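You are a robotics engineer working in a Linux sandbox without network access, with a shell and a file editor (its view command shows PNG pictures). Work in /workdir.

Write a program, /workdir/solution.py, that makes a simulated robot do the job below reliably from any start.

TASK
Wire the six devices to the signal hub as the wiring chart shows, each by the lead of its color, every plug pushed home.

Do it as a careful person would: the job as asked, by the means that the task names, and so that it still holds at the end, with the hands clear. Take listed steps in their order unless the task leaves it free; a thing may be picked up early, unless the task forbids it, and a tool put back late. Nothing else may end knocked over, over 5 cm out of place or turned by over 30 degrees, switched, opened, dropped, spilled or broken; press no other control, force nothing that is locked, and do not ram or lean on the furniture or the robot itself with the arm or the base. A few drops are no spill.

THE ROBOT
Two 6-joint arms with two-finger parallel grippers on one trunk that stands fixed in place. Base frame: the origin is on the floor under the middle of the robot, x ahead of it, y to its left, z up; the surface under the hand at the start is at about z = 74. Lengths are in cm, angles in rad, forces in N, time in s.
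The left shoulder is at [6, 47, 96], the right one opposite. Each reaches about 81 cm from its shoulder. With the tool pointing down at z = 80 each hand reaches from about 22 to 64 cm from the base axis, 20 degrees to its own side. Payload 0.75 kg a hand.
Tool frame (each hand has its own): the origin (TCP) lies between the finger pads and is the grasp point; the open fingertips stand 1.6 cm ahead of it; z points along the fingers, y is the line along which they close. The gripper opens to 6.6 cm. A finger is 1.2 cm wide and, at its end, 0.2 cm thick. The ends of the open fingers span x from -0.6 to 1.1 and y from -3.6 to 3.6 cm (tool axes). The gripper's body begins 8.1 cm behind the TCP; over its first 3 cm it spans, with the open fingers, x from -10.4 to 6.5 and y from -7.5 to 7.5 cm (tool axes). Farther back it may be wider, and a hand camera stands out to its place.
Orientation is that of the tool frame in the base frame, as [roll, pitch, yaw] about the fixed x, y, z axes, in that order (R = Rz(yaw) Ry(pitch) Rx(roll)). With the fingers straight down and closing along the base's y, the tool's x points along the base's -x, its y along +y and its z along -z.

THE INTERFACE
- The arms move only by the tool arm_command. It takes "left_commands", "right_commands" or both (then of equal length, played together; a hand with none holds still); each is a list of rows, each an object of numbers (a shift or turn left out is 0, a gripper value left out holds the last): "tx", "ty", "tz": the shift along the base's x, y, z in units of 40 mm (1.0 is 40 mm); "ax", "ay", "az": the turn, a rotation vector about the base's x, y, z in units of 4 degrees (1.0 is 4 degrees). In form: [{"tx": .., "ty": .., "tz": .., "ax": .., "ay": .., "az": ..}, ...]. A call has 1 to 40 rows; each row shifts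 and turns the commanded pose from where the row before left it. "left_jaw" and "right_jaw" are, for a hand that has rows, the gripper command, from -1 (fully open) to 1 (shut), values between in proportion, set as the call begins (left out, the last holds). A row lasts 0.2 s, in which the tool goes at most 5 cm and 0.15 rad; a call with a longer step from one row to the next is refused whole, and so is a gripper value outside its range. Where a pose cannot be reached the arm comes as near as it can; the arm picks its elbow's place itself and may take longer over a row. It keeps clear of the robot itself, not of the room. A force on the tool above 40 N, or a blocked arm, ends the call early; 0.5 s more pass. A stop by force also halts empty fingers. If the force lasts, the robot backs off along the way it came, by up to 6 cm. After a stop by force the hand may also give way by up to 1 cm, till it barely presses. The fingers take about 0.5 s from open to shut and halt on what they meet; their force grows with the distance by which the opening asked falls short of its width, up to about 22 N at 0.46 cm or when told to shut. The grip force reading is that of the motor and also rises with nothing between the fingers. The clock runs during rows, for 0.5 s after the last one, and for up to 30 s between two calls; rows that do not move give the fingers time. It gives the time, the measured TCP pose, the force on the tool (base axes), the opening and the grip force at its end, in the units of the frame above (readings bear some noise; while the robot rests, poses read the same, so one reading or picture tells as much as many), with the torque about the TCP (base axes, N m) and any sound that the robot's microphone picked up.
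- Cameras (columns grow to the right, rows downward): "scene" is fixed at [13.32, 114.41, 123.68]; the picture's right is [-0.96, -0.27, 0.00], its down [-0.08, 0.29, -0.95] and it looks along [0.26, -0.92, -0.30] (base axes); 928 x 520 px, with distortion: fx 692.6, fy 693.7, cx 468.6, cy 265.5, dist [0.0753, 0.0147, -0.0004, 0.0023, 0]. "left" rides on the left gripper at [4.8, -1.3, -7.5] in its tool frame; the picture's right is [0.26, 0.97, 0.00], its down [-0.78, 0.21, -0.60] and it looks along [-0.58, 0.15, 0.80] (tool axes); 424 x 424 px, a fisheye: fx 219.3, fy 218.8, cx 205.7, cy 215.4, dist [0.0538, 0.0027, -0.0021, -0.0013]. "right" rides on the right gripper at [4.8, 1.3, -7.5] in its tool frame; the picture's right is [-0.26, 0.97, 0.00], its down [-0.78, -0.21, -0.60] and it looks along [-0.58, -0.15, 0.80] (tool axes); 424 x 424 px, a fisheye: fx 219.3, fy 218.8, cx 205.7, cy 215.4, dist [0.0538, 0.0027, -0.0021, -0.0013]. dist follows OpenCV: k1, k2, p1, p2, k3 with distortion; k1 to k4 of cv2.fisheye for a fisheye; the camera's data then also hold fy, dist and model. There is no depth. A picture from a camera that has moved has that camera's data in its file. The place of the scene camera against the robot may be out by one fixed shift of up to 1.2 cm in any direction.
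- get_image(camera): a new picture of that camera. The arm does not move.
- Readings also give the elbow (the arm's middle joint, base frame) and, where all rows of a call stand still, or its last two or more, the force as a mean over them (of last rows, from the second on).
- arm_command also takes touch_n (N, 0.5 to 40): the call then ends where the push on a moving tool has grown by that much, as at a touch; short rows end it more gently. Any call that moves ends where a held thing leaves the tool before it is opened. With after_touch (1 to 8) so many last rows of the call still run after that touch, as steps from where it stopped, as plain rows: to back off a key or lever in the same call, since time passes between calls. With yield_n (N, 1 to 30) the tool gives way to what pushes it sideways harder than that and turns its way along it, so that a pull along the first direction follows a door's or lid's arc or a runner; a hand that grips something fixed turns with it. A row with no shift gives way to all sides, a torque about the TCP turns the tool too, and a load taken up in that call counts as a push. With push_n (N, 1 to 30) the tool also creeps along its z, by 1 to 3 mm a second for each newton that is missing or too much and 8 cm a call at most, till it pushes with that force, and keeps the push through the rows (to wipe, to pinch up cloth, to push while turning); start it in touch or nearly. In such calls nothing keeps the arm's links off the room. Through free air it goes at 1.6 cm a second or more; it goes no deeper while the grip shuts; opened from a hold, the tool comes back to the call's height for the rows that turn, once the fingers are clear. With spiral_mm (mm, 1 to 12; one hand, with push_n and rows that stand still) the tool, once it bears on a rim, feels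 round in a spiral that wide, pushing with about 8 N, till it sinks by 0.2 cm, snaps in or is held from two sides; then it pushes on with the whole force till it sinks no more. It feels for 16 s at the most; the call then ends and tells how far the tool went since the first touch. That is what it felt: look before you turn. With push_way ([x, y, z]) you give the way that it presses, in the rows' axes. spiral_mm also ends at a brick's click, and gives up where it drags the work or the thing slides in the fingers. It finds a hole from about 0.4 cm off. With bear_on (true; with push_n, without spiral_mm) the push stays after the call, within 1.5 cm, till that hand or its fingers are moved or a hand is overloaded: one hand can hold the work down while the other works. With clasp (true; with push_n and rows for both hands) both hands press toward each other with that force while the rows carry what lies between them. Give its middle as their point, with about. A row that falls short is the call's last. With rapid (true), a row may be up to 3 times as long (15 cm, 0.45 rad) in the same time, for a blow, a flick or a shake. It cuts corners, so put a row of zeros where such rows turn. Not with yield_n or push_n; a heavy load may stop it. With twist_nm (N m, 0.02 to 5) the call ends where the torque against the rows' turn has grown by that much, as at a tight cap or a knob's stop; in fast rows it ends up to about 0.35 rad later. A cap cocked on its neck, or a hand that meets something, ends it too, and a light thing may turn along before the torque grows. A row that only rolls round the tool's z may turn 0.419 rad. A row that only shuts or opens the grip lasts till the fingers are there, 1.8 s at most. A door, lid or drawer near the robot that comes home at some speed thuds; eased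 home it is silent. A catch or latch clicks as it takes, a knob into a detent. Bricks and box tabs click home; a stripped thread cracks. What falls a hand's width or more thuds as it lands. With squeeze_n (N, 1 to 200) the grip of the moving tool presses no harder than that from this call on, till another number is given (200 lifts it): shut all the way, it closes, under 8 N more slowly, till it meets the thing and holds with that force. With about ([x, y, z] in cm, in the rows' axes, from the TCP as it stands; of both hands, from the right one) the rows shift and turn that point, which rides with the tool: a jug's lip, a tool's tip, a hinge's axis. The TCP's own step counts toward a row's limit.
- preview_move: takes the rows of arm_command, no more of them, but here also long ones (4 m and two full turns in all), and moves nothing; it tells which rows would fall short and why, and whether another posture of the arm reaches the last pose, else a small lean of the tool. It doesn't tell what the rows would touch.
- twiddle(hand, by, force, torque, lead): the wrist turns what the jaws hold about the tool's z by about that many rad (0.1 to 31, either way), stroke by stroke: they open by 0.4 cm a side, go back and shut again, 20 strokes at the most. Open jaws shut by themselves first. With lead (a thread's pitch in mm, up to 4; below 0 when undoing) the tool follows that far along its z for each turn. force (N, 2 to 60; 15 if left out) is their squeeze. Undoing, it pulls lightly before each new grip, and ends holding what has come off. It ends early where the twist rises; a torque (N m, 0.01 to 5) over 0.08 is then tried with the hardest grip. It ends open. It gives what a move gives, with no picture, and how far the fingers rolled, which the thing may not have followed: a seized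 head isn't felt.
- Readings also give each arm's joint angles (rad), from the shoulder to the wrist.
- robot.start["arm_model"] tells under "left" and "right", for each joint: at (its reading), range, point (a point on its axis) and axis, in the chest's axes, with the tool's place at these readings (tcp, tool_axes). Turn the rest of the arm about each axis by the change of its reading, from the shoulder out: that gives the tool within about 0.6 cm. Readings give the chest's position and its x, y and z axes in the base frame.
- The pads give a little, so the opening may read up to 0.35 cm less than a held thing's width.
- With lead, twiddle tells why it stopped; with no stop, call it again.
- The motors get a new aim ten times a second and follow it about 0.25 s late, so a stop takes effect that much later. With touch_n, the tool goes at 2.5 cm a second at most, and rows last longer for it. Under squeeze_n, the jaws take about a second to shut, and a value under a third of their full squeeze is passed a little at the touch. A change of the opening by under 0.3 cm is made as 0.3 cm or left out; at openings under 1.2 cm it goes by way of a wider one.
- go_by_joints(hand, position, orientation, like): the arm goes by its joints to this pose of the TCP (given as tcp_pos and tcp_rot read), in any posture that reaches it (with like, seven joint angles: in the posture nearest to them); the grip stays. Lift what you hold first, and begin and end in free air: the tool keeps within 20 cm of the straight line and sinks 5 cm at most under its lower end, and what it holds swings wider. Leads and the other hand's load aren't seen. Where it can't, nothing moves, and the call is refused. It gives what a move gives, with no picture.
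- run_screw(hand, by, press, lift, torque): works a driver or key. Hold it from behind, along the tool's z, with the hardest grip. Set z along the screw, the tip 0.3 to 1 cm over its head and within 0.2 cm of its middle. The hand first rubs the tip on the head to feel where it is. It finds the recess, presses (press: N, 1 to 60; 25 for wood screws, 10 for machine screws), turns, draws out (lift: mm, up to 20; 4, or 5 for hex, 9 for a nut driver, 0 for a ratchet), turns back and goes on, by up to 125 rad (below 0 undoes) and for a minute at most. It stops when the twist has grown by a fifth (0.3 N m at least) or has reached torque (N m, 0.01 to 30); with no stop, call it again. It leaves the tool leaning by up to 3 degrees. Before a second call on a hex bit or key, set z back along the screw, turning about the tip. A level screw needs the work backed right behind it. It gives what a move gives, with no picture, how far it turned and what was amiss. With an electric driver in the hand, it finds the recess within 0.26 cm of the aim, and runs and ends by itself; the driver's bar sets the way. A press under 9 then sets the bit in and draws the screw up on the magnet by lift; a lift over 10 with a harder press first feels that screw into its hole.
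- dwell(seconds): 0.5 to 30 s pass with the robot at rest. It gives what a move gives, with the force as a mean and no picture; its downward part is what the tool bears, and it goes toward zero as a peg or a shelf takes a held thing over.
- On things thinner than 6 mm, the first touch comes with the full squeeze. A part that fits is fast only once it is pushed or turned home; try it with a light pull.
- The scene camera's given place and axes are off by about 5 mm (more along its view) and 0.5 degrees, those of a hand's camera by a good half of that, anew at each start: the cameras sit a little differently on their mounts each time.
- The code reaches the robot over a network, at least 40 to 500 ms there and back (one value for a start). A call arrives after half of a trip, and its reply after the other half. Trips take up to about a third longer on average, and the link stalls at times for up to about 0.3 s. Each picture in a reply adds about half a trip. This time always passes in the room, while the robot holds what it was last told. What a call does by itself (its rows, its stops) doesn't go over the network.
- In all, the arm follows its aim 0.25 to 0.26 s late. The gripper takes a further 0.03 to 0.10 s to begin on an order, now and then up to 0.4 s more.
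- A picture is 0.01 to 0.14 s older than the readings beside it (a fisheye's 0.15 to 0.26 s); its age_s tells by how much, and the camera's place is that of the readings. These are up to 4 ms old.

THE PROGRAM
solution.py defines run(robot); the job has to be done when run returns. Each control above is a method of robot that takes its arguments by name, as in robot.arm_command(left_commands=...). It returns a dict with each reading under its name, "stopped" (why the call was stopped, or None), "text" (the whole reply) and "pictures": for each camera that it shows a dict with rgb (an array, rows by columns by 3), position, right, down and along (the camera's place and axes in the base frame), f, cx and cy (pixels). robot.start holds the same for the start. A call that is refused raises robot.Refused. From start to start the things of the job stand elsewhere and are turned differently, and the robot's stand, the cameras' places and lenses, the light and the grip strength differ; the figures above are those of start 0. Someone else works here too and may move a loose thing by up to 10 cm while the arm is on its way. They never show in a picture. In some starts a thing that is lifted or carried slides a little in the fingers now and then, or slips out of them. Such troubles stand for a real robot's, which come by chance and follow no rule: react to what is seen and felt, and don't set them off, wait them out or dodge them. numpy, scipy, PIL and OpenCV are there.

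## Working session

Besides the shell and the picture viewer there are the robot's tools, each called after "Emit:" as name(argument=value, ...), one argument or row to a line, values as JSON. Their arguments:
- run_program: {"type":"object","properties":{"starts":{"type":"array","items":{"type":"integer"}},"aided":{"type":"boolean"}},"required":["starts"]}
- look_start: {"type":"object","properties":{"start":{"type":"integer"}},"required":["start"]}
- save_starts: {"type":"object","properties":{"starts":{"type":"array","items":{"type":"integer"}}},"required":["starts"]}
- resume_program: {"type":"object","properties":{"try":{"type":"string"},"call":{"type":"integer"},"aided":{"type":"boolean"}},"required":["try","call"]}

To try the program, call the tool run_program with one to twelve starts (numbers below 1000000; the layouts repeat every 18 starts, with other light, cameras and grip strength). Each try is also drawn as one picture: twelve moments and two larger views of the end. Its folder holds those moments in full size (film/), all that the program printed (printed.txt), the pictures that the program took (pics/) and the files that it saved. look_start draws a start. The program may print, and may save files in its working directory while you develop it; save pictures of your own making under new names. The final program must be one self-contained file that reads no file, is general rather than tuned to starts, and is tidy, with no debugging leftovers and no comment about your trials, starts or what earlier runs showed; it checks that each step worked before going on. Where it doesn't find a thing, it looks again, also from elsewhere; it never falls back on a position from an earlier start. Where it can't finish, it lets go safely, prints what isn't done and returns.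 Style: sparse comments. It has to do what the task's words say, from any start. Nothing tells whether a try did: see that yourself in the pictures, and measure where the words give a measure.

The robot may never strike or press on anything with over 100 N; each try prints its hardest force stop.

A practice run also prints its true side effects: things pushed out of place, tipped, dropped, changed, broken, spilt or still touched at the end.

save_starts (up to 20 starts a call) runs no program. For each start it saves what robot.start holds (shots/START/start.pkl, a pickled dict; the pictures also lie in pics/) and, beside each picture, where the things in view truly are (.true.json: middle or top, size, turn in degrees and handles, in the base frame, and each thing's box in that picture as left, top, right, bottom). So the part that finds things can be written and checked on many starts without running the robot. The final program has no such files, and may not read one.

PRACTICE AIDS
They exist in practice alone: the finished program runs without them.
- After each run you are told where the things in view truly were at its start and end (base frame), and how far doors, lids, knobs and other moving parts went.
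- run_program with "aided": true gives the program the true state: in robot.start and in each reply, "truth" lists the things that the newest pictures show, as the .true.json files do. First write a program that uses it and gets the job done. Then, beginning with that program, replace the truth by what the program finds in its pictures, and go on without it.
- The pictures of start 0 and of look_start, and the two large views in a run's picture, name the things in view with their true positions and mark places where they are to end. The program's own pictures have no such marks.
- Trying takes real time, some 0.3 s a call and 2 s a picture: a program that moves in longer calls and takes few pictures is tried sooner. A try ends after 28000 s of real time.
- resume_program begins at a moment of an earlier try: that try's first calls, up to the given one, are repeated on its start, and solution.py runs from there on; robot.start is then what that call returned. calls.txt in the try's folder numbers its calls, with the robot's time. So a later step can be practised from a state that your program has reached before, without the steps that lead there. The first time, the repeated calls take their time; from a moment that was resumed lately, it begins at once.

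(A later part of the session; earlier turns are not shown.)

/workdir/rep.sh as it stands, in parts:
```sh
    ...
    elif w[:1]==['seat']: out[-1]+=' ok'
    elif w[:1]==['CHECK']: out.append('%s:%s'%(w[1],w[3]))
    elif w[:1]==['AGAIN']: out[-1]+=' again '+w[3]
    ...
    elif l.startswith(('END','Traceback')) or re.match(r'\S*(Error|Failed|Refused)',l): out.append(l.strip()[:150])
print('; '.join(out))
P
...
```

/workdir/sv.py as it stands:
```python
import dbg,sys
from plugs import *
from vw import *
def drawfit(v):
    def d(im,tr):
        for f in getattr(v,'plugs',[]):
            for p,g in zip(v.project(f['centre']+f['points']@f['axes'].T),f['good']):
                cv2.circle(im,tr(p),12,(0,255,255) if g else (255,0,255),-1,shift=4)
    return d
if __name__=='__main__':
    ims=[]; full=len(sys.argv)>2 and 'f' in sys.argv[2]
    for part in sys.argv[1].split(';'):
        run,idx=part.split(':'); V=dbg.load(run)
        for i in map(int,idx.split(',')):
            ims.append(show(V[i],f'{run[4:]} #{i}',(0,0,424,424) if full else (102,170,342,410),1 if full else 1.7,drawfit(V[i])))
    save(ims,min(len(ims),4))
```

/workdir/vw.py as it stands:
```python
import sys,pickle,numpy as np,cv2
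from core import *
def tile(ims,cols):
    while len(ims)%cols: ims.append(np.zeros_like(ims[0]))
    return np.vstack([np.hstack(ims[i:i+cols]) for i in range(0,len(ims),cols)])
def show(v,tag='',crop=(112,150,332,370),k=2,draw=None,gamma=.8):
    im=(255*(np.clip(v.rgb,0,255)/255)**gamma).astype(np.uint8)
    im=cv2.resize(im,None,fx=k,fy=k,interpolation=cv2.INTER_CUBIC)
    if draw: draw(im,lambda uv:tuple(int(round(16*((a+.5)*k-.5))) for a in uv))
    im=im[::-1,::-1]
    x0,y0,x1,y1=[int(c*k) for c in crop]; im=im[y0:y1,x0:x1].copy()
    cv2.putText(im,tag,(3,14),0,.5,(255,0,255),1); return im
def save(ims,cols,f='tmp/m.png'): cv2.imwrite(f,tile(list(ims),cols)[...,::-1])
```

Emit:
run_program(
  starts=[18,19,20,22,23,25,27,31,32,33,35,39],
)

```text
start 18: the program ran to its end; ended at 1156 s after 612 calls; force stops 2, the hardest at 40 N; side effects: none; picture: runs/025_start18/film.png
truly, at the start (base frame, cm): yellow lead middle [27.2, -10.6, 74.4]; yellow plug middle [38.4, -4.9, 74.7], turned -86.0 degrees; yellow plug middle [39.9, -13.1, 74.7], turned -81.0 degrees; black lead middle [31.7, -27.6, 74.3]; black plug middle [41.6, -19.6, 74.7], turned -70.0 degrees; black plug middle [44.4, -27.1, 74.7], turned -70.0 degrees; red lead middle [33.2, 19.4, 74.3]; red plug middle [45.7, 17.6, 74.7], turned -117.0 degrees; red plug middle [42.1, 10.4, 74.7], turned -117.0 degrees; white lead middle [33.8, -3.9, 74.3]; white plug middle [46.4, -1.5, 74.7], turned -97.0 degrees; white plug middle [45.0, -9.4, 74.7], turned -92.0 degrees; blue lead middle [35.6, 33.9, 74.3]; blue plug middle [48.3, 34.1, 74.7], turned -108.0 degrees; blue plug middle [45.8, 26.4, 74.7], turned -108.0 degrees; green lead middle [34.6, -37.2, 74.3]
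truly, at the end (base frame, cm): yellow lead middle [40.2, 17.8, 76.5]; yellow plug middle [50.4, 28.5, 78.5], turned -90.0 degrees; yellow plug middle [50.4, 4.5, 78.5], turned -90.0 degrees; black lead middle [39.7, 9.0, 76.4]; black plug middle [50.4, 20.5, 78.5], turned -89.0 degrees; black plug middle [50.4, -2.3, 78.5], turned -90.0 degrees; red lead middle [38.8, 6.9, 76.0]; red plug middle [50.4, 12.5, 78.4], turned -90.0 degrees; red plug middle [50.4, 1.1, 78.5], turned -90.0 degrees; white lead middle [38.9, -13.2, 76.1]; white plug middle [50.4, -5.7, 78.5], turned -90.0 degrees; white plug middle [50.4, -20.5, 78.5], turned -90.0 degrees; blue lead middle [39.1, -20.4, 75.9]; blue plug middle [50.4, -12.5, 78.5], turned -90.0 degrees; blue plug middle [50.4, -28.5, 78.5], turned -90.0 degrees; green lead middle [40.6, -22.7, 76.6]

start 19: the program ran to its end; ended at 999 s after 542 calls; force stops 0; side effects: none; picture: runs/025_start19/film.png
truly, at the start (base frame, cm): yellow lead middle [27.6, -6.1, 74.4]; yellow plug middle [40.3, -6.3, 74.7], turned -109.0 degrees; yellow plug middle [37.6, -13.8, 74.8], turned -110.0 degrees; black lead middle [35.4, -12.7, 74.3]; black plug middle [48.0, -11.5, 74.7], turned -103.0 degrees; black plug middle [46.2, -19.3, 74.7], turned -103.0 degrees; red lead middle [30.6, 15.2, 74.3]; red plug middle [42.9, 19.5, 74.7], turned -86.0 degrees; red plug middle [42.4, 12.4, 74.7], turned -84.0 degrees; white lead middle [33.0, 5.0, 74.3]; white plug middle [45.4, 6.3, 74.7], turned -103.0 degrees; white plug middle [44.1, -1.2, 74.7], turned -106.0 degrees; blue lead middle [27.2, 31.3, 74.3]; blue plug middle [39.8, 32.4, 74.7], turned -103.0 degrees; blue plug middle [38.0, 24.6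, 74.7], turned -103.0 degrees; green lead middle [33.9, -30.4, 74.3]
truly, at the end (base frame, cm): yellow lead middle [39.9, 16.4, 76.6]; yellow plug middle [50.4, 28.5, 78.5], turned -89.0 degrees; yellow plug middle [50.4, 4.5, 78.5], turned -90.0 degrees; black lead middle [39.8, 8.7, 76.4]; black plug middle [50.4, 20.5, 78.5], turned -90.0 degrees; black plug middle [50.4, -2.3, 78.5], turned -90.0 degrees; red lead middle [38.8, 7.0, 76.0]; red plug middle [50.4, 12.5, 78.5], turned -90.0 degrees; red plug middle [50.4, 1.1, 78.5], turned -90.0 degrees; white lead middle [39.0, -13.6, 75.9]; white plug middle [50.4, -5.7, 78.5], turned -90.0 degrees; white plug middle [50.4, -20.5, 78.5], turned -90.0 degrees; blue lead middle [39.0, -20.7, 76.1]; blue plug middle [50.4, -12.5, 78.5], turned -90.0 degrees; blue plug middle [50.4, -28.5, 78.5], turned -90.0 degrees; green lead middle [40.7, -22.8, 76.4]

start 20: the program ran to its end; ended at 1013 s after 647 calls; force stops 0; side effects: none; picture: runs/025_start20/film.png
truly, at the start (base frame, cm): yellow lead middle [30.8, -8.9, 74.3]; yellow plug middle [42.9, -4.9, 74.7], turned -90.0 degrees; yellow plug middle [42.9, -12.9, 74.7], turned -90.0 degrees; black lead middle [26.0, -21.9, 74.3]; black plug middle [38.4, -19.8, 74.7], turned -100.0 degrees; black plug middle [37.2, -27.6, 74.7], turned -103.0 degrees; red lead middle [32.9, 10.0, 74.3]; red plug middle [47.0, 10.2, 74.7], turned -109.0 degrees; red plug middle [41.2, 1.7, 74.7], turned -103.0 degrees; white lead middle [31.5, 2.4, 74.4]; white plug middle [43.5, 6.3, 74.7], turned -90.0 degrees; white plug middle [43.6, -1.7, 74.7], turned -90.0 degrees; blue lead middle [28.6, 33.3, 74.3]; blue plug middle [41.3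, 33.2, 74.7], turned -109.0 degrees; blue plug middle [38.8, 25.7, 74.7], turned -109.0 degrees; green lead middle [30.9, -24.8, 74.4]
truly, at the end (base frame, cm): yellow lead middle [39.9, 16.2, 76.8]; yellow plug middle [50.4, 28.5, 78.5], turned -90.0 degrees; yellow plug middle [50.4, 4.5, 78.5], turned -90.0 degrees; black lead middle [39.7, 9.1, 76.6]; black plug middle [50.4, 20.5, 78.5], turned -90.0 degrees; black plug middle [50.4, -2.3, 78.5], turned -90.0 degrees; red lead middle [38.8, 6.5, 76.4]; red plug middle [50.3, 12.4, 78.5], turned -87.0 degrees; red plug middle [50.4, 1.1, 78.5], turned -90.0 degrees; white lead middle [39.0, -13.1, 75.9]; white plug middle [50.4, -5.7, 78.5], turned -90.0 degrees; white plug middle [50.4, -20.5, 78.5], turned -90.0 degrees; blue lead middle [39.0, -20.5, 76.1]; blue plug middle [50.4, -12.5, 78.5], turned -90.0 degrees; blue plug middle [50.4, -28.5, 78.5], turned -91.0 degrees; green lead middle [40.8, -22.8, 76.3]

start 22: the program ran to its end; ended at 164 s after 98 calls; force stops 0; side effects: none; picture: runs/025_start22/film.png
truly, at the start (base frame, cm): yellow lead middle [32.5, -5.2, 74.4]; yellow plug middle [45.0, -7.3, 74.7], turned -118.0 degrees; yellow plug middle [41.3, -14.4, 74.7], turned -116.0 degrees; black lead middle [35.3, -13.8, 74.3]; black plug middle [47.8, -14.7, 74.7], turned -115.0 degrees; black plug middle [45.0, -22.3, 74.7], turned -112.0 degrees; red lead middle [34.1, 17.4, 74.3]; red plug middle [46.8, 18.5, 74.7], turned -103.0 degrees; red plug middle [44.9, 10.8, 74.7], turned -103.0 degrees; white lead middle [33.4, 10.7, 74.4]; white plug middle [44.1, 15.8, 74.7], turned -92.0 degrees; white plug middle [46.6, 6.8, 74.7], turned -88.0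 degrees; blue lead middle [26.2, 31.3, 74.3]; blue plug middle [38.8, 32.5, 74.7], turned -103.0 degrees; blue plug middle [37.0, 24.7, 74.7], turned -103.0 degrees; green lead middle [26.5, -29.9, 74.3]
truly, at the end (base frame, cm): yellow lead middle [32.5, -5.2, 74.4]; yellow plug middle [45.0, -7.3, 74.7], turned -118.0 degrees; yellow plug middle [41.3, -14.4, 74.7], turned -116.0 degrees; black lead middle [35.3, -13.8, 74.3]; black plug middle [47.8, -14.7, 74.7], turned -115.0 degrees; black plug middle [45.0, -22.3, 74.7], turned -112.0 degrees; red lead middle [34.1, 17.4, 74.3]; red plug middle [46.8, 18.5, 74.7], turned -103.0 degrees; red plug middle [44.9, 10.8, 74.7], turned -103.0 degrees; white lead middle [33.4, 10.7, 74.4]; white plug middle [44.1, 15.8, 74.7], turned -92.0 degrees; white plug middle [46.6, 6.8, 74.7], turned -88.0 degrees; blue lead middle [26.2, 31.3, 74.3]; blue plug middle [38.8, 32.5, 74.7], turned -103.0 degrees; blue plug middle [37.0, 24.7, 74.7], turned -103.0 degrees; green lead middle [26.5, -29.9, 74.3]
Not finished: the wiring chart could not be read

start 23: the program ran to its end; ended at 1185 s after 705 calls; force stops 2, the hardest at 40 N; side effects: none; picture: runs/025_start23/film.png
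truly, at the start (base frame, cm): yellow lead middle [33.8, -10.5, 74.3]; yellow plug middle [45.5, -5.7, 74.7], turned -86.0 degrees; yellow plug middle [46.1, -13.7, 74.7], turned -86.0 degrees; black lead middle [34.5, -15.2, 74.4]; black plug middle [45.9, -9.7, 74.7], turned -83.0 degrees; black plug middle [46.9, -17.6, 74.7], turned -83.0 degrees; red lead middle [31.2, 9.4, 74.4]; red plug middle [40.4, 18.7, 74.7], turned -61.0 degrees; red plug middle [43.8, 10.2, 74.7], turned -66.0 degrees; white lead middle [35.5, 2.8, 74.4]; white plug middle [47.7, 6.6, 74.7], turned -93.0 degrees; white plug middle [47.4, -1.4, 74.7], turned -87.0 degrees; blue lead middle [35.2, 37.4, 74.3]; blue plug middle [47.7, 35.1, 74.7], turned -119.0 degrees; blue plug middle [43.9, 28.1, 74.7], turned -119.0 degrees; green lead middle [33.9, -42.5, 74.3]
truly, at the end (base frame, cm): yellow lead middle [40.0, 16.5, 76.3]; yellow plug middle [50.4, 28.5, 78.5], turned -90.0 degrees; yellow plug middle [50.4, 4.5, 78.5], turned -90.0 degrees; black lead middle [39.8, 8.7, 76.2]; black plug middle [50.4, 20.5, 78.5], turned -89.0 degrees; black plug middle [50.4, -2.3, 78.5], turned -89.0 degrees; red lead middle [40.8, 6.9, 76.7]; red plug middle [50.4, 12.5, 78.5], turned 90.0 degrees; red plug middle [50.4, 1.1, 78.5], turned 90.0 degrees; white lead middle [38.9, -13.5, 76.1]; white plug middle [50.4, -5.7, 78.5], turned -90.0 degrees; white plug middle [50.4, -20.5, 78.4], turned -90.0 degrees; blue lead middle [39.1, -20.4, 75.9]; blue plug middle [50.4, -12.5, 78.5], turned -90.0 degrees; blue plug middle [50.4, -28.5, 78.5], turned -90.0 degrees; green lead middle [40.6, -22.7, 76.7]
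Not finished: the plugs could not all be put in and checked
The black lead has 1 of its plugs not put in.

start 25: the program ran to its end; ended at 1234 s after 686 calls; force stops 0; side effects: none; picture: runs/025_start25/film.png
truly, at the start (base frame, cm): yellow lead middle [36.1, -9.4, 74.3]; yellow plug middle [48.4, -6.4, 74.7], turned -95.0 degrees; yellow plug middle [47.8, -14.3, 74.7], turned -95.0 degrees; black lead middle [28.4, -22.7, 74.3]; black plug middle [40.8, -19.7, 74.7], turned -95.0 degrees; black plug middle [40.1, -27.7, 74.7], turned -95.0 degrees; red lead middle [32.9, 14.8, 74.3]; red plug middle [44.5, 19.9, 74.7], turned -85.0 degrees; red plug middle [45.2, 12.0, 74.7], turned -85.0 degrees; white lead middle [27.0, -2.7, 74.4]; white plug middle [39.9, -0.7, 74.7], turned -100.0 degrees; white plug middle [37.9, -8.9, 74.8], turned -98.0 degrees; blue lead middle [26.1, 30.2, 74.3]; blue plug middle [38.5, 32.8, 74.7], turned -97.0 degrees; blue plug middle [37.5, 24.8, 74.7], turned -97.0 degrees; green lead middle [40.4, -47.3, 74.3]
truly, at the end (base frame, cm): yellow lead middle [40.0, 16.4, 76.4]; yellow plug middle [50.4, 28.5, 78.5], turned -89.0 degrees; yellow plug middle [50.4, 4.5, 78.5], turned -89.0 degrees; black lead middle [39.7, 9.0, 76.4]; black plug middle [50.4, 20.5, 78.5], turned -89.0 degrees; black plug middle [50.4, -2.3, 78.4], turned -90.0 degrees; red lead middle [38.7, 7.0, 76.0]; red plug middle [50.4, 12.5, 78.5], turned -90.0 degrees; red plug middle [50.4, 1.1, 78.5], turned -90.0 degrees; white lead middle [39.0, -13.3, 75.9]; white plug middle [50.4, -5.7, 78.5], turned -90.0 degrees; white plug middle [50.4, -20.5, 78.5], turned -89.0 degrees; blue lead middle [39.1, -20.5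, 76.0]; blue plug middle [50.4, -12.5, 78.5], turned -90.0 degrees; blue plug middle [50.4, -28.5, 78.5], turned -90.0 degrees; green lead middle [40.6, -22.6, 76.6]

start 27: the program ran to its end; ended at 1375 s after 702 calls; force stops 0; side effects: none; picture: runs/025_start27/film.png
truly, at the start (base frame, cm): yellow lead middle [35.2, -1.7, 74.4]; yellow plug middle [47.3, 2.2, 74.7], turned -91.0 degrees; yellow plug middle [47.2, -5.8, 74.7], turned -91.0 degrees; black lead middle [36.2, -18.2, 74.3]; black plug middle [48.7, -15.7, 74.7], turned -97.0 degrees; black plug middle [47.7, -23.7, 74.7], turned -97.0 degrees; red lead middle [26.1, 11.4, 74.3]; red plug middle [36.1, 19.2, 74.7], turned -70.0 degrees; red plug middle [38.8, 11.7, 74.7], turned -70.0 degrees; white lead middle [36.6, 1.6, 74.3]; white plug middle [48.7, 5.6, 74.7], turned -91.0 degrees; blue lead middle [37.0, 34.8, 74.3]; blue plug middle [49.6, 33.4, 74.7], turned -115.0 degrees; blue plug middle [46.3, 26.2, 74.7], turned -115.0 degrees; green lead middle [35.8, -32.3, 74.3]; green plug middle [48.2, -29.6, 74.7], turned -96.0 degrees
truly, at the end (base frame, cm): yellow lead middle [40.1, 16.4, 76.1]; yellow plug middle [50.4, 28.5, 78.5], turned -90.0 degrees; yellow plug middle [50.4, 4.5, 78.5], turned -90.0 degrees; black lead middle [39.8, 9.1, 76.3]; black plug middle [50.4, 20.5, 78.5], turned -89.0 degrees; black plug middle [50.4, -2.3, 78.5], turned -90.0 degrees; red lead middle [38.7, 6.7, 76.0]; red plug middle [50.4, 12.5, 78.4], turned -89.0 degrees; red plug middle [50.4, 1.1, 78.5], turned -90.0 degrees; white lead middle [38.9, -13.3, 76.1]; white plug middle [50.4, -5.8, 78.5], turned -89.0 degrees; white plug middle [50.4, -20.5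, 78.5], turned -90.0 degrees; blue lead middle [39.1, -20.2, 75.9]; blue plug middle [50.4, -12.5, 78.5], turned -90.0 degrees; blue plug middle [50.4, -28.5, 78.5], turned -90.0 degrees; green lead middle [40.8, -22.8, 76.0]

start 31: the program ran to its end; ended at 866 s after 583 calls; force stops 0; side effects: none; picture: runs/025_start31/film.png
truly, at the start (base frame, cm): yellow lead middle [28.6, -11.0, 74.5]; yellow plug middle [40.1, -5.4, 74.7], turned -82.0 degrees; yellow plug middle [40.9, -13.4, 74.8], turned -81.0 degrees; black lead middle [34.6, -16.9, 74.4]; black plug middle [47.2, -18.7, 74.7], turned -115.0 degrees; black plug middle [43.7, -25.9, 74.7], turned -117.0 degrees; red lead middle [35.5, 17.0, 74.3]; red plug middle [48.9, 17.8, 74.7], turned -120.0 degrees; red plug middle [44.9, 10.9, 74.7], turned -120.0 degrees; white lead middle [35.9, -7.9, 74.4]; white plug middle [46.5, -1.0, 74.7], turned -77.0 degrees; white plug middle [48.6, -8.7, 74.7], turned -78.0 degrees; blue lead middle [27.9, 24.4, 74.3]; blue plug middle [39.2, 30.1, 74.7], turned -82.0 degrees; blue plug middle [40.3, 22.2, 74.7], turned -82.0 degrees; green lead middle [30.2, -29.0, 74.3]
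truly, at the end (base frame, cm): yellow lead middle [40.0, 16.4, 76.1]; yellow plug middle [50.4, 28.4, 78.5], turned -89.0 degrees; yellow plug middle [50.4, 4.5, 78.5], turned -90.0 degrees; black lead middle [39.7, 9.0, 76.4]; black plug middle [50.4, 20.4, 78.5], turned -89.0 degrees; black plug middle [50.4, -2.3, 78.5], turned -90.0 degrees; red lead middle [39.3, 4.1, 76.0]; red plug middle [50.4, 12.5, 78.5], turned -90.0 degrees; red plug middle [50.4, 1.1, 78.5], turned -90.0 degrees; white lead middle [38.9, -13.8, 76.4]; white plug middle [50.4, -20.5, 78.4], turned 90.0 degrees; white plug middle [50.4, -5.7, 78.5], turned 90.0 degrees; blue lead middle [39.8, -19.3, 77.4]; blue plug middle [50.4, -28.5, 78.5], turned -90.0 degrees; blue plug middle [50.4, -12.5, 78.5], turned -20.0 degrees; green lead middle [45.6, -20.2, 78.0]

start 32: the program ran to its end; ended at 1066 s after 611 calls; force stops 0; side effects: none; picture: runs/025_start32/film.png
truly, at the start (base frame, cm): yellow lead middle [33.1, -6.1, 74.4]; yellow plug middle [45.6, -5.7, 74.7], turned -107.0 degrees; yellow plug middle [43.8, -13.2, 74.7], turned -106.0 degrees; black lead middle [27.2, -25.0, 74.3]; black plug middle [37.7, -17.9, 74.7], turned -74.0 degrees; black plug middle [39.9, -25.6, 74.7], turned -74.0 degrees; red lead middle [29.4, 16.6, 74.5]; red plug middle [41.8, 19.7, 74.8], turned -94.0 degrees; red plug middle [41.1, 11.8, 74.7], turned -95.0 degrees; white lead middle [33.1, 2.5, 74.4]; white plug middle [46.5, 6.3, 74.7], turned -86.0 degrees; white plug middle [43.6, -1.1, 74.8], turned -83.0 degrees; blue lead middle [31.8, 23.9, 74.3]; blue plug middle [39.2, 34.3, 74.7], turned -54.0 degrees; blue plug middle [43.9, 27.8, 74.7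], turned -54.0 degrees; green lead middle [31.0, -37.5, 74.3]
truly, at the end (base frame, cm): yellow lead middle [40.0, 16.3, 76.3]; yellow plug middle [50.4, 28.5, 78.5], turned -90.0 degrees; yellow plug middle [50.4, 4.5, 78.5], turned -90.0 degrees; black lead middle [39.7, 8.9, 76.3]; black plug middle [50.4, 20.5, 78.5], turned -90.0 degrees; black plug middle [50.4, -2.3, 78.5], turned -91.0 degrees; red lead middle [38.8, 7.0, 75.9]; red plug middle [50.4, 12.5, 78.5], turned -90.0 degrees; red plug middle [50.4, 1.1, 78.5], turned -90.0 degrees; white lead middle [39.0, -13.3, 75.9]; white plug middle [50.4, -5.7, 78.5], turned -91.0 degrees; white plug middle [50.4, -20.5, 78.5], turned -90.0 degrees; blue lead middle [39.0, -20.2, 76.1]; blue plug middle [50.4, -12.5, 78.5], turned -90.0 degrees; blue plug middle [50.4, -28.5, 78.5], turned -91.0 degrees; green lead middle [40.7, -22.8, 76.3]

start 33: the program ran to its end; ended at 155 s after 99 calls; force stops 0; side effects: none; picture: runs/025_start33/film.png
truly, at the start (base frame, cm): yellow lead middle [33.9, -0.7, 74.3]; yellow plug middle [46.1, 2.9, 74.7], turned -92.0 degrees; yellow plug middle [45.8, -5.1, 74.7], turned -92.0 degrees; black lead middle [36.2, -30.6, 74.3]; black plug middle [44.0, -20.5, 74.7], turned -56.0 degrees; black plug middle [48.4, -27.1, 74.7], turned -57.0 degrees; red lead middle [36.2, 17.6, 74.3]; red plug middle [48.8, 19.1, 74.7], turned -102.0 degrees; red plug middle [47.2, 11.2, 74.7], turned -102.0 degrees; white lead middle [25.7, 1.0, 74.4]; white plug middle [37.8, 5.2, 74.7], turned -89.0 degrees; white plug middle [37.7, -2.8, 74.7], turned -89.0 degrees; blue lead middle [33.5, 38.8, 74.3]; blue plug middle [45.9, 36.0, 74.7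], turned -121.0 degrees; blue plug middle [41.7, 29.1, 74.7], turned -121.0 degrees; green lead middle [28.0, -37.0, 74.4]
truly, at the end (base frame, cm): yellow lead middle [33.9, -0.7, 74.3]; yellow plug middle [46.1, 2.9, 74.7], turned -92.0 degrees; yellow plug middle [45.8, -5.1, 74.7], turned -92.0 degrees; black lead middle [36.2, -30.6, 74.3]; black plug middle [44.0, -20.5, 74.7], turned -56.0 degrees; black plug middle [48.4, -27.1, 74.7], turned -57.0 degrees; red lead middle [36.2, 17.6, 74.3]; red plug middle [48.8, 19.1, 74.7], turned -102.0 degrees; red plug middle [47.2, 11.2, 74.7], turned -102.0 degrees; white lead middle [25.7, 1.0, 74.4]; white plug middle [37.8, 5.2, 74.7], turned -89.0 degrees; white plug middle [37.7, -2.8, 74.7], turned -89.0 degrees; blue lead middle [33.5, 38.8, 74.3]; blue plug middle [45.9, 36.0, 74.7], turned -121.0 degrees; blue plug middle [41.7, 29.1, 74.7], turned -121.0 degrees; green lead middle [28.0, -37.0, 74.4]
Not finished: the wiring chart could not be read

start 35: the program ran to its end; ended at 859 s after 566 calls; force stops 0; side effects: none; picture: runs/025_start35/film.png
truly, at the start (base frame, cm): yellow lead middle [32.2, -17.3, 74.5]; yellow plug middle [40.1, -7.6, 74.7], turned -61.0 degrees; yellow plug middle [44.7, -14.4, 74.7], turned -58.0 degrees; black lead middle [29.9, -19.3, 74.4]; black plug middle [42.9, -19.6, 74.8], turned -108.0 degrees; black plug middle [39.7, -27.1, 74.8], turned -108.0 degrees; red lead middle [33.4, 5.2, 74.3]; red plug middle [45.3, 9.6, 74.7], turned -89.0 degrees; red plug middle [45.5, 1.6, 74.7], turned -89.0 degrees; white lead middle [27.6, 2.7, 74.4]; white plug middle [39.7, 6.5, 74.7], turned -92.0 degrees; white plug middle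 [39.7, -1.6, 74.7], turned -91.0 degrees; blue lead middle [30.4, 24.2, 74.3]; blue plug middle [37.9, 34.4, 74.7], turned -55.0 degrees; blue plug middle [42.5, 27.9, 74.7], turned -55.0 degrees; green lead middle [36.4, -34.3, 74.3]
truly, at the end (base frame, cm): yellow lead middle [40.1, 16.5, 76.2]; yellow plug middle [50.4, 28.5, 78.5], turned -90.0 degrees; yellow plug middle [50.4, 4.5, 78.5], turned -90.0 degrees; black lead middle [39.7, 8.8, 76.4]; black plug middle [50.4, 20.5, 78.5], turned -89.0 degrees; black plug middle [50.4, -2.3, 78.5], turned -90.0 degrees; red lead middle [38.7, 6.8, 75.9]; red plug middle [50.4, 12.5, 78.4], turned -89.0 degrees; red plug middle [50.4, 1.1, 78.5], turned -89.0 degrees; white lead middle [38.9, -13.4, 76.1]; white plug middle [50.4, -5.7, 78.5], turned -90.0 degrees; white plug middle [50.4, -20.5, 78.5], turned -91.0 degrees; blue lead middle [39.1, -20.3, 75.9]; blue plug middle [50.4, -12.5, 78.5], turned -90.0 degrees; blue plug middle [50.4, -28.5, 78.5], turned -90.0 degrees; green lead middle [40.6, -22.7, 76.6]

start 39: the program ran to its end; ended at 1083 s after 643 calls; force stops 0; side effects: none; picture: runs/025_start39/film.png
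truly, at the start (base frame, cm): yellow lead middle [34.5, -16.7, 74.4]; yellow plug middle [47.0, -14.3, 74.7], turned -95.0 degrees; yellow plug middle [45.9, -22.3, 74.7], turned -98.0 degrees; black lead middle [31.7, -14.0, 74.3]; black plug middle [43.8, -10.4, 74.7], turned -92.0 degrees; black plug middle [43.7, -18.4, 74.7], turned -93.0 degrees; red lead middle [32.6, 19.0, 74.5]; red plug middle [45.4, 19.8, 74.8], turned -103.0 degrees; red plug middle [43.2, 12.1, 74.7], turned -107.0 degrees; white lead middle [33.2, -2.1, 74.3]; white plug middle [44.9, 2.8, 74.7], turned -86.0 degrees; white plug middle [45.5, -5.2, 74.7], turned -86.0 degrees; blue lead middle [35.1, 25.4, 74.3]; blue plug middle [44.8, 33.3, 74.7], turned -71.0 degrees; blue plug middle [48.0, 25.9, 74.7], turned -71.0 degrees; green lead middle [39.3, -45.5, 74.3]
truly, at the end (base frame, cm): yellow lead middle [39.9, 16.4, 76.6]; yellow plug middle [50.4, 28.4, 78.5], turned -89.0 degrees; yellow plug middle [50.4, 4.5, 78.5], turned -90.0 degrees; black lead middle [39.7, 8.9, 76.4]; black plug middle [50.4, 20.5, 78.5], turned -90.0 degrees; black plug middle [50.4, -2.3, 78.5], turned -90.0 degrees; red lead middle [38.8, 6.9, 75.9]; red plug middle [50.4, 12.5, 78.4], turned -89.0 degrees; red plug middle [50.4, 1.1, 78.5], turned -90.0 degrees; white lead middle [39.0, -12.9, 75.9]; white plug middle [50.4, -5.7, 78.5], turned -90.0 degrees; white plug middle [50.4, -20.5, 78.5], turned -90.0 degrees; blue lead middle [39.0, -20.6, 76.1]; blue plug middle [50.4, -12.5, 78.5], turned -90.0 degrees; blue plug middle [50.4, -28.5, 78.5], turned -90.0 degrees; green lead middle [40.8, -22.8, 76.2]
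```

```bash
cd /workdir; sed -i "s/    elif w\[:1\]==\['CHECK'\]: out.append('%s:%s'%(w\[1\],w\[3\]))/    elif w[:1]==['CHECK']: out.append('%s:%s'%(w[1],w[3]))/; s/^print('; '.join(out))/print('; '.join(o for o in out if not re.fullmatch(r'\\\\d+:\\\\S+',o)))/" rep.sh; ./rep.sh 025 | sed 's/ sp\* ok//g; s/@44//g'; grep -h CHART runs/025_start{22,33}/log.txt | sed 's/.*}//'
```

```text
--- runs/025_start18
chart 0.44 0.56 0.25; l red(-6,22)>2 ^-10,8 sp; l red(-11,9)>4; l blue(-6,30)>park/9 ^-11,44 lay[-11.35.5]; l blue(-13,40)>park@34/18 ^-11,36 lay[-11.44.5]; l yellow(-14,-1)>0 ^-12,20; l yellow(-13,21)>3/18; r black(-10,-16)>park ^-11,-48 lay[-11.-39.5]; r white(-7,-5)>9; r white(-5,2)>6; r black(-12,-47)>5@28 ^-16,11 sp* FIRMSTOP ok; l black(-15,13)>1 lay[-11.,24.]; l black(-11,24)>1 sp p8* ok; l blue(-13,37)>10@34 lay[-15.,1.] ^-12,9; r blue(-12,8)>8 ^-12,-22; r blue(-12,-22)>10 p14* ok; r green(-6,-28)>7@41 ^-12,-28; r green(-13,-27)>11 p14* ok; 3:0.17/1.00 again True; 5:0.03/0.37 again True; 6:0.22/0.96 again True; END set()
--- runs/025_start19
chart 0.53 0.58 0.25; r white(-8,3)>park ^-11,-36 lay[-11.-45.5]; l red(-10,16)>4; l red(-9,23)>2; r black(-6,-15)>5 ^-12,11; l black(-13,10)>1; l yellow(-12,-2)>park ^-11,4 lay[-11.12.5]; r white(-15,-35)>6@28 ^-12,-16; r white(-11,-15)>9; r green(-8,-34)>11 p8* ok; r green(-5,-27)>7; l blue(-14,29)>park/9 ^-11,48 lay[-11.39.5]; l yellow(-14,4)>3; l yellow(-11,13)>0; l blue(-12,47)>8@34 lay[-16.,1.] ^-10,-20; r blue(-9,-4)>10; r blue(-14,2)>8/18; 5:0.06/0.36 again True; END set()
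--- runs/025_start20
chart 0.57 0.61 0.26; r white(-9,2)>park ^-11,-36 lay[-11.-44.5]; l red(-11,6)>4; l red(-5,14)>2 sp p8* ok; r black(-15,-24)>5 ^-12,11; l black(-12,10)>1 sp sp !! the socket is out of reach with this grip lay[-11.,24.]; l black(-10,25)>1 lay[-11.,24.]; l black(-11,24)>1; l yellow(-9,-1)>park ^-11,16 lay[-11.25.5]; r white(-13,-36)>6@34/18 ^-10,-9 sp; r white(-10,-9)>9; r green(-7,-25)>7@41 ^-12,-20; r green(-13,-20)>11 p14* ok; l blue(-13,30)>10@34 lay[-15.,1.] ^-10,9; r blue(-15,1)>10 ^-14,-6 p14* ok; r blue(-15,-7)>8/18; l yellow(-12,15)>3 lay[-11.,10.]; l yellow(-11,25)>0 p8* ok; l yellow(-11,10)>3; 4:0.15/1.00 again True; 5:0.12/0.33 again True; END set()
--- runs/025_start22
chart 0.43 -0.3 0.24; chart 0.46 -0.3 0.23; chart 0.48 -0.3 0.23; END {0, 1, 2, 3, 4, 5, 6, 7, 8, 9, 10, 11}
--- runs/025_start23
chart 0.47 0.56 0.25; r white(-5,3)>park ^-11,-40 lay[-11.-48.5]; l red(-10,15)>4 sp; l red(-13,20)>2; r black(-5,-14)>5 ^-16,14; l black(-16,14)>1 sp; l yellow(-7,-2)>park/-18 ^-11,16 lay[-11.25.5]; l blue(-8,32)>10/-18 lay[-11.,-2.] ^-16,5; r blue(-11,-2)>10 ^-12,-10 p14* ok; r blue(-12,-11)>8/-9; r white(-10,-48)>9/18 ^-12,-2; r white(-12,-3)>6; l yellow(-13,17)>3; l yellow(-10,25)>0; r green(-6,-36)>11@41 p14* ok; r green(-9,-27)>7@41; 5:0.13/0.38 FIRMSTOP again False; l black(-17,8)>5/-18 !! the plug is not where it was; l black(-16,18)>5@-12 !! the plug is out of reach; 6:0.22/1.00 again True; END {5}
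--- runs/025_start25
chart WRONG -0.3 0.47 0.25; chart 0.32 0.48 0.25; r white(-12,3)>park ^-11,-38 lay[-11.-28.5]; l red(-7,16)>4 sp p14* ok; l red(-7,24)>2; r black(-12,-24)>5 ^-12,11; l black(-13,11)>1; l yellow(-4,-2)>park/-9 ^-11,16 lay[-11.25.5]; l blue(-14,29)>10 lay[-11.,-3.] ^-10,9; r blue(-11,-3)>10 ^-12,-10 !! the socket is out of reach with this grip lay[-11.,-24.]; l yellow(-11,25)>0 sp p8* ok; l yellow(-12,13)>3; r blue(-11,-24)>park ^-11,-40 lay[-11.-48.5]; r white(-11,-29)>6 ^-12,-16; r white(-12,-15)>9; r blue(-11,-49)>10@41 ^-10,-10 p14* ok; r blue(-10,-11)>8; r green(-3,-34)>7 ^-12,-28; r green(-12,-28)>11 p8* ok; 5:0.18/0.35 again True; END set()
--- runs/025_start27
chart 0.24 0.55 0.28; r black(-3,-12)>park ^-11,-46 lay[-11.-37.5]; l yellow(-5,6)>park ^-11,40 lay[-11.48.5] !!2 the hand did not arrive; r white(-4,2)>9 ^-12,-2 !! the plug has slid in the fingers lay[-11.,-17.]; l red(-13,16)>4; l red(-16,23)>2 sp p8* ok; r white(-11,-17)>9 sp !! the plug has slid in the fingers lay[-11.,-17.]; r black(-12,-46)>5@34 ^-12,11; l black(-12,10)>1; r white(-11,-17)>park ^-11,-36 lay[-11.-45.5]; r green(-4,-26)>7 ^-12,-19; r green(-13,-19)>11 p14* ok; l blue(-6,30)>10/18 lay[-11.,-2.] ^-10,10; r blue(-10,9)>8 ^-10,-18; r blue(-10,-17)>10; l yellow(-6,41)>3 ^-14,26; l yellow(-14,25)>0; r white(-10,-46)>9@34 lay[-10.,-17.] ^-14,-3; r white(-10,-17)>9 !! the plug has slid in the fingers lay[-10.,-17.]; r white(-10,-17)>9 p14* ok; r white(-14,-4)>6; 5:0.05/0.33 again True; 6:0.16/0.96 again True; END set()
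--- runs/025_start31
chart 0.51 0.51 0.23; l red(-7,15)>4; l red(-3,21)>2; l blue(-12,26)>park ^-11,46 lay[-11.37.5]; l yellow(-12,-1)>0/-9 ^-14,18; l yellow(-14,18)>3/18; r black(-8,-22)>park ^-11,-38 lay[-11.-46.5]; r white(-9,-17)>6; r white(-5,-18)>9; r black(-12,-38)>1@10 lay[-11.,6.] ^-10,-8; r black(-9,-7)>5; l black(-11,6)>1; r green(-9,-27)>7 ^-12,-20 p14* ok; r green(-13,-20)>11 p8* ok; l blue(-13,45)>8@34 lay[-15.,0.] ^-10,-20; r blue(-15,-0)>10 ^-10,-12 p14* ok; r blue(-11,-12)>8/18; 5:0.08/0.38 again True; 8:-0.04/0.62 again True; 7:0.15/1.00 again True; 6:0.21/0.98 again True; END set()
--- runs/025_start32
chart 0.59 0.57 0.31; r white(-8,3)>park ^-11,-38 lay[-11.-47.5]; l yellow(-5,-1)>park/9 ^-11,40 lay[-11.48.5]; l red(-10,24)>2 ^-12,2; l red(-12,4)>4; r black(-12,-22)>5/-9 ^-12,11; l black(-13,11)>1; r white(-11,-48)>9/18 ^-12,-4 sp p8* ok; r white(-13,-4)>6; r green(-10,-28)>7@34 ^-12,-20; r green(-12,-19)>11 p8* ok; l blue(-8,32)>10 lay[-15.,1.] ^-10,10; r blue(-11,8)>8 ^-10,-20; r blue(-11,-20)>10; l yellow(-9,40)>3@41 ^-14,26 sp p8* ok; l yellow(-15,26)>0; 5:0.08/0.38 again True; 6:0.20/1.00 again True; END set()
--- runs/025_start33
chart 0.47 -0.3 0.23; chart 0.49 -0.3 0.23; chart 0.5 -0.3 0.21; END {0, 1, 2, 3, 4, 5, 6, 7, 8, 9, 10, 11}
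--- runs/025_start35
chart 0.28 0.45 0.2; r white(-12,2)>park ^-11,-40 lay[-11.-48.5]; l red(-7,6)>4; l red(-7,14)>2 sp; r black(-12,-23)>5 ^-12,11; l black(-13,11)>1; r yellow(-12,-4)>park ^-11,-38 lay[-11.-29.5]; l blue(-10,32)>10 lay[-11.,-2.] ^-10,10; r blue(-12,8)>8 ^-10,-22; r blue(-11,-21)>10; r white(-10,-48)>9/18 ^-12,-2 p14* ok; r white(-12,-3)>6; r yellow(-11,-30)>0 lay[-11.,11.] ^-16,1; r green(-3,-32)>7 ^-12,-28; r green(-14,-28)>11 p8* ok; l yellow(-11,11)>0 ^-16,24; l yellow(-16,23)>3@34/18 sp p8* ok; 5:0.08/0.36 again True; END set()
--- runs/025_start39
chart -0.3 0.59 0.27; chart 0.52 0.54 0.29; r white(-7,7)>park ^-11,-48 lay[-11.-39.5]; l red(-9,16)>4; l red(-6,23)>2 sp; r black(-8,-14)>5 ^-12,11; l black(-12,10)>1; l yellow(-6,-7)>park/-18 ^-11,4 lay[-11.12.5]; r white(-11,-40)>6@41 ^-12,-16; r white(-13,-15)>9; r green(-0,-39)>11 ^-12,-20 p8* ok; r green(-13,-21)>7@34/18 p14* ok; l blue(-7,38)>park ^-11,36 lay[-11.45.5]; l yellow(-9,1)>3; l yellow(-11,13)>0; l blue(-13,38)>10@34/18 lay[-15.,1.] ^-14,9; r blue(-15,1)>10 ^-14,-6; r blue(-15,-7)>8/-9; 5:0.01/0.38 again True; 6:0.17/1.00 again True; END set()
 [12.84 -6.01  0.06] [ 0.43 -0.3   0.24]
 [12.84 -5.93  0.06] [ 0.46 -0.3   0.23]
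 [12.78 -5.78  0.06] [ 0.48 -0.3   0.23]
 [11.53 -3.26 -0.02] [ 0.47 -0.3   0.23]
 [11.5  -3.27 -0.02] [ 0.49 -0.3   0.23]
 [11.49 -3.3  -0.02] [ 0.5  -0.3   0.21]
```

```bash
cd /workdir && ls runs/025_start31/film runs/025_start31/pics | tail -8; rm -f tmp/m.png; python3 - <<'E'
import cv2,glob,numpy as np
ims=[]
for s in (31,23,20,18):
    f=sorted(glob.glob(f'runs/025_start{s}/pics/*scene.png'))[-1]; im=cv2.imread(f)[170:450,290:650]; ims.append(cv2.resize(im,None,fx=2,fy=2,interpolation=cv2.INTER_CUBIC))
cv2.imwrite('tmp/m.png',np.vstack([np.hstack(ims[:2]),np.hstack(ims[2:])]))
E
grep -h -B3 -A6 "firm.*force\|firm.*block" runs/025_start{18,23}/log.txt | cut -c1-160
```

```text
607_right.json
607_right.png
619_right.json
619_right.png
622_right.json
622_right.png
634_scene.json
634_scene.png
   push 14 [ 0.72 -0.1  -0.04] [-14.  -7.  -4.]  
   spiral [ 1.18 -0.02 -0.13] [3. 4. 2.] 660.7  the force on the tool passed its limit  snap
   firm 18 [ 0.02 -0.06 -0.02] [-19.  -8.   5.] 
   firm 26 [ 0.01 -0.01 -0.05] [-1. -1.  1.] stopped in row 2 (right hand): the force on the tool passed 
   seat
   go right [-3.06  1.75  4.83] miss 0.17 [-0.34  1.2   0.96] [10. 13. -3.]  snap
   go left [-17.  23.  17.] miss 0.50 [-0.11  1.07  0.95] [-5.  6. -1.]  snap
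   go right [-6.    1.68  5.  ] miss 0.21 [-0.36  1.12  1.02] [11. 14. -1.]  snap
   go right [-17. -23.  17.] miss 1.34 [-0.22  1.    0.79] [4. 6. 0.]  snap
   see [1, 7] 0 True [ 0.02  0.01  0.01  0.06 -0.09  0.02] 0.4 #92
--
   see [] 22 True [-0.07 -0.03 -0.02  0.02  0.09  0.08] 0.9 #142
   go left [-2.21  1.7   1.3 ] miss 0.17 [-0.88  0.99  1.41] [-8. 13.  4.]  snap
   firm 18 [ 0.01 -0.05 -0.03] [-22.  21.   3.] 
   firm 26 [ 0.08 -0.    0.12] [-7. 14.  1.] stopped in row 2 (left hand): the force on the tool passed i
AGAIN 5 1.38 False
   go left [-3.03  1.39  5.68] miss 0.50 [-0.84  1.06  1.35] [ 10. -15.  -4.]  snap
   go right [ -9.  -32.5   6. ] miss 0.52 [-0.19  0.47  0.49] [-6. -3.  2.]  snap
   see [] 11 True [-0.    0.01  0.03 -0.12 -0.04 -0.06] 0.5 #143
CHECK 11 green -0.10/1.00 -1
   go left [-6.    1.46  5.28] miss 0.14 [-0.88  1.04  1.46] [  9. -15.  -4.]  snap
```

View /workdir/tmp/m.png

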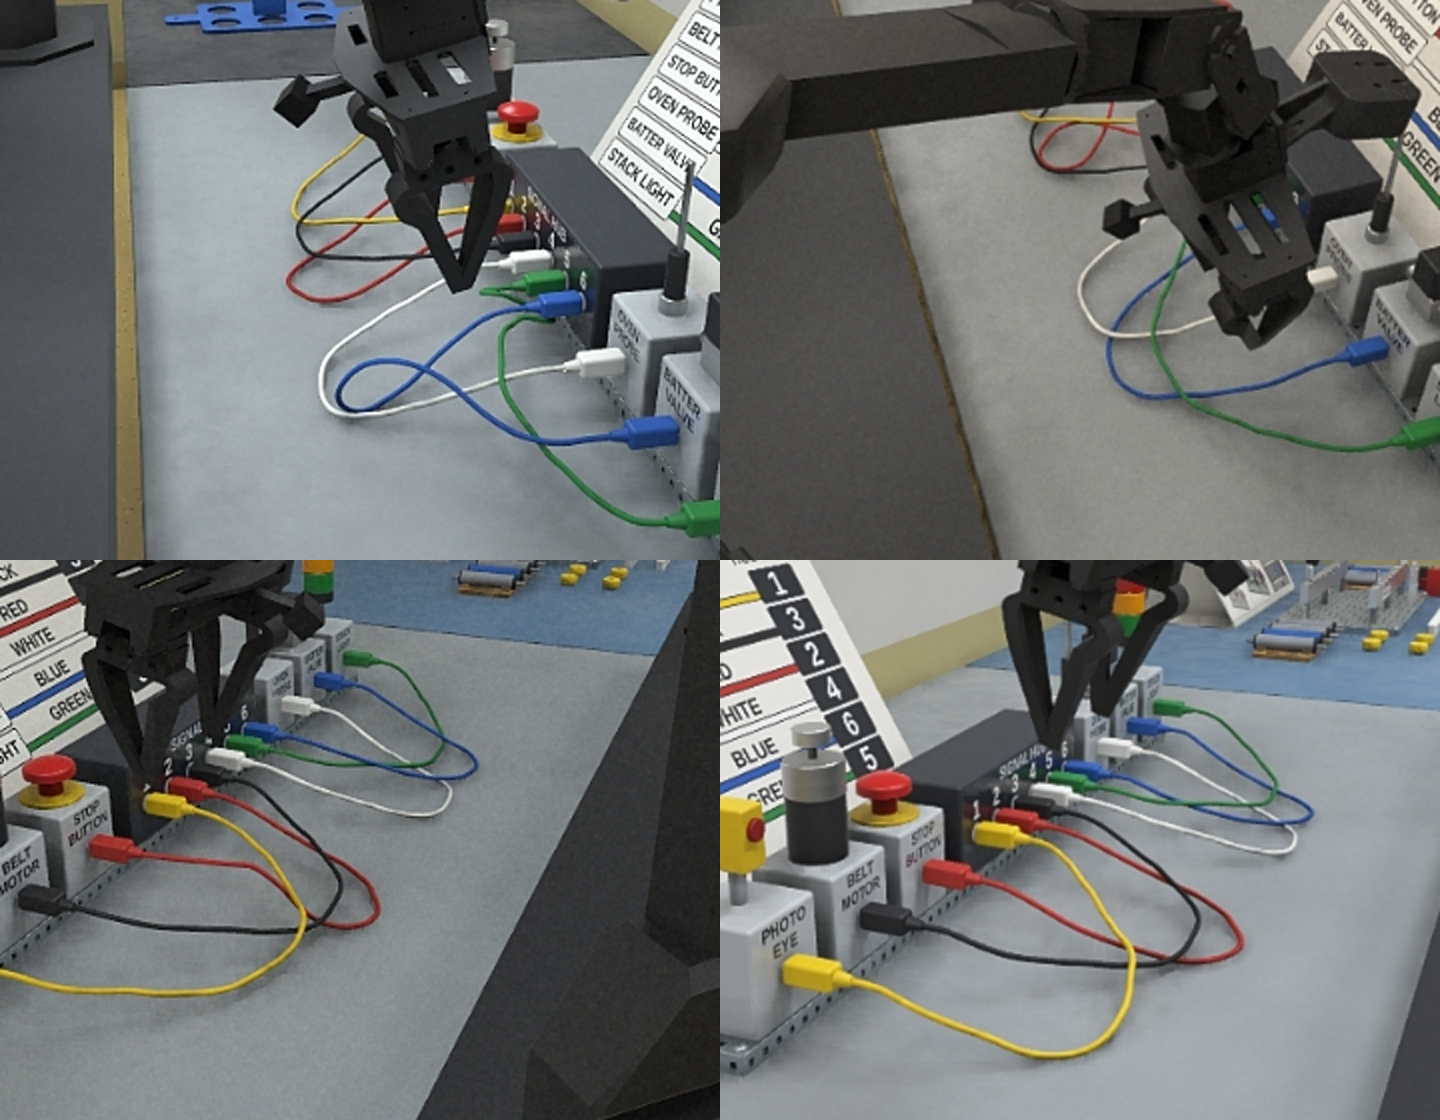

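```bash
cd /workdir && grep -h -B4 "has slid" runs/025_start27/log.txt | cut -c1-130; grep -h -B7 "did not arrive" runs/025_start27/log.txt | cut -c1-130; grep -h CHECK runs/025_start20/log.txt | tr '\n' ';'; cat runs/02[35]*/log.txt | grep CHECK | awk '{split($4,a,"/"); n[$2]++; s[$2]+=a[1]; q[$2]+=a[1]^2; h[$2]+=a[2]} END{for(k=0;k<12;k++) printf "%d: %.2f+-%.2f share %.2f\n",k,s[k]/n[k],sqrt(q[k]/n[k]-(s[k]/n[k])^2),h[k]/n[k]}'
```

```text
   go right [ -6.86 -16.48   5.  ] miss 0.54 [-1.47  0.51  2.05] [-0.  2.  3.]  
   go right [ -6.86 -16.48   1.27] miss 0.19 [-1.61  0.51  2.21] [-4. -4.  4.]  
   see [6, 7, 11] 28 True [ 0.03  0.01  0.04  0.01  0.15 -0.13] 0.7 #33
   hold 0.55 35 [ 0.62 -0.03 -1.27] [-0.01  0.12 -0.19] 0
FAILED the plug has slid in the fingers
--
   spiral [0.57 0.63 0.36] [-0. -0.  1.] 409.2  it sank and bears again, or is held fro 
   go right [ -5.44 -15.99   1.66] miss 0.35 [-1.44  0.41  1.9 ] [ 6.  5. -4.]  
   see [6, 7, 9, 11] 29 True [ 0.01 -0.    0.01  0.    0.   -0.05] 0.3 #59
   hold 0.45 35 [ 0.37  0.01 -1.08] [ 0.02  0.13 -1.21] 0
FAILED the plug has slid in the fingers
--
   hold 0.75 35 [ 0.7  -0.03 -1.18] [-0.    5.37 -0.03] 0
   go right [ -7.04 -16.47   1.11] miss 0.48 [-1.83  0.6   2.46] [-3. -2.  4.]  snap
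   see [] 26 True [-0.02 -0.   -0.02  0.01  0.04 -0.  ] 0.4 #156
   hold 0.55 35 [ 0.7  -0.03 -1.18] [-0.    5.37 -0.03] 0
FAILED the plug has slid in the fingers
   go left [-3.5 39.5 42. ] miss 1.26 [-0.27  1.06  0.5 ] [-8.  2. -7.]  
   go left [-3.5 39.5 36. ] miss 0.57 [-0.34  0.85  0.58] [ 7. -5.  3.]  
   go left [-14.   42.5  24. ] miss 0.45 [-0.59  0.59  0.93] [ 7. -0.  3.]  
   lay spot [-11.   48.5]
   go left [-11.63  48.49   5.  ] miss 0.57 [-2.88  0.33  3.06] [-6. -1.  2.]  
   go left [-11.63  48.49  -0.42] miss 4.02 [-2.86  0.4   3.05] [-5.  0.  3.]  
   go left [-11.63  48.49  -0.42] miss 3.22 [-2.84  0.43  3.06] [-4.  2.  4.]  
FAILED2 the hand did not arrive
CHECK 0 yellow -0.10/0.98 1;CHECK 1 black -0.05/1.00 0;CHECK 2 red 0.05/1.00 -2;CHECK 3 yellow 0.07/1.00 -2;CHECK 4 red 0.15/1.00 -1;CHECK 5 black 0.12/0.33 2;CHECK 11 green -0.11/1.00 1;CHECK 10 blue -0.05/1.00 -1;CHECK 9 white -0.00/1.00 2;CHECK 8 blue 0.05/0.98 1;CHECK 7 green 0.03/1.00 2;CHECK 6 white 0.09/0.98 -7;0: -0.05+-0.03 share 1.00
1: -0.04+-0.03 share 1.00
2: -0.01+-0.04 share 1.00
3: 0.08+-0.04 share 1.00
4: 0.10+-0.02 share 1.00
5: 0.10+-0.05 share 0.36
6: 0.16+-0.06 share 0.97
7: 0.05+-0.04 share 0.99
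8: 0.03+-0.03 share 0.97
9: 0.00+-0.04 share 0.96
10: -0.10+-0.05 share 1.00
11: -0.10+-0.05 share 1.00
```

```bash
cd /workdir && rm -f tmp/m.png; python3 sv.py "025_start27:32,33,58,59,155,156,161,162"
```

```text
(no output)
```

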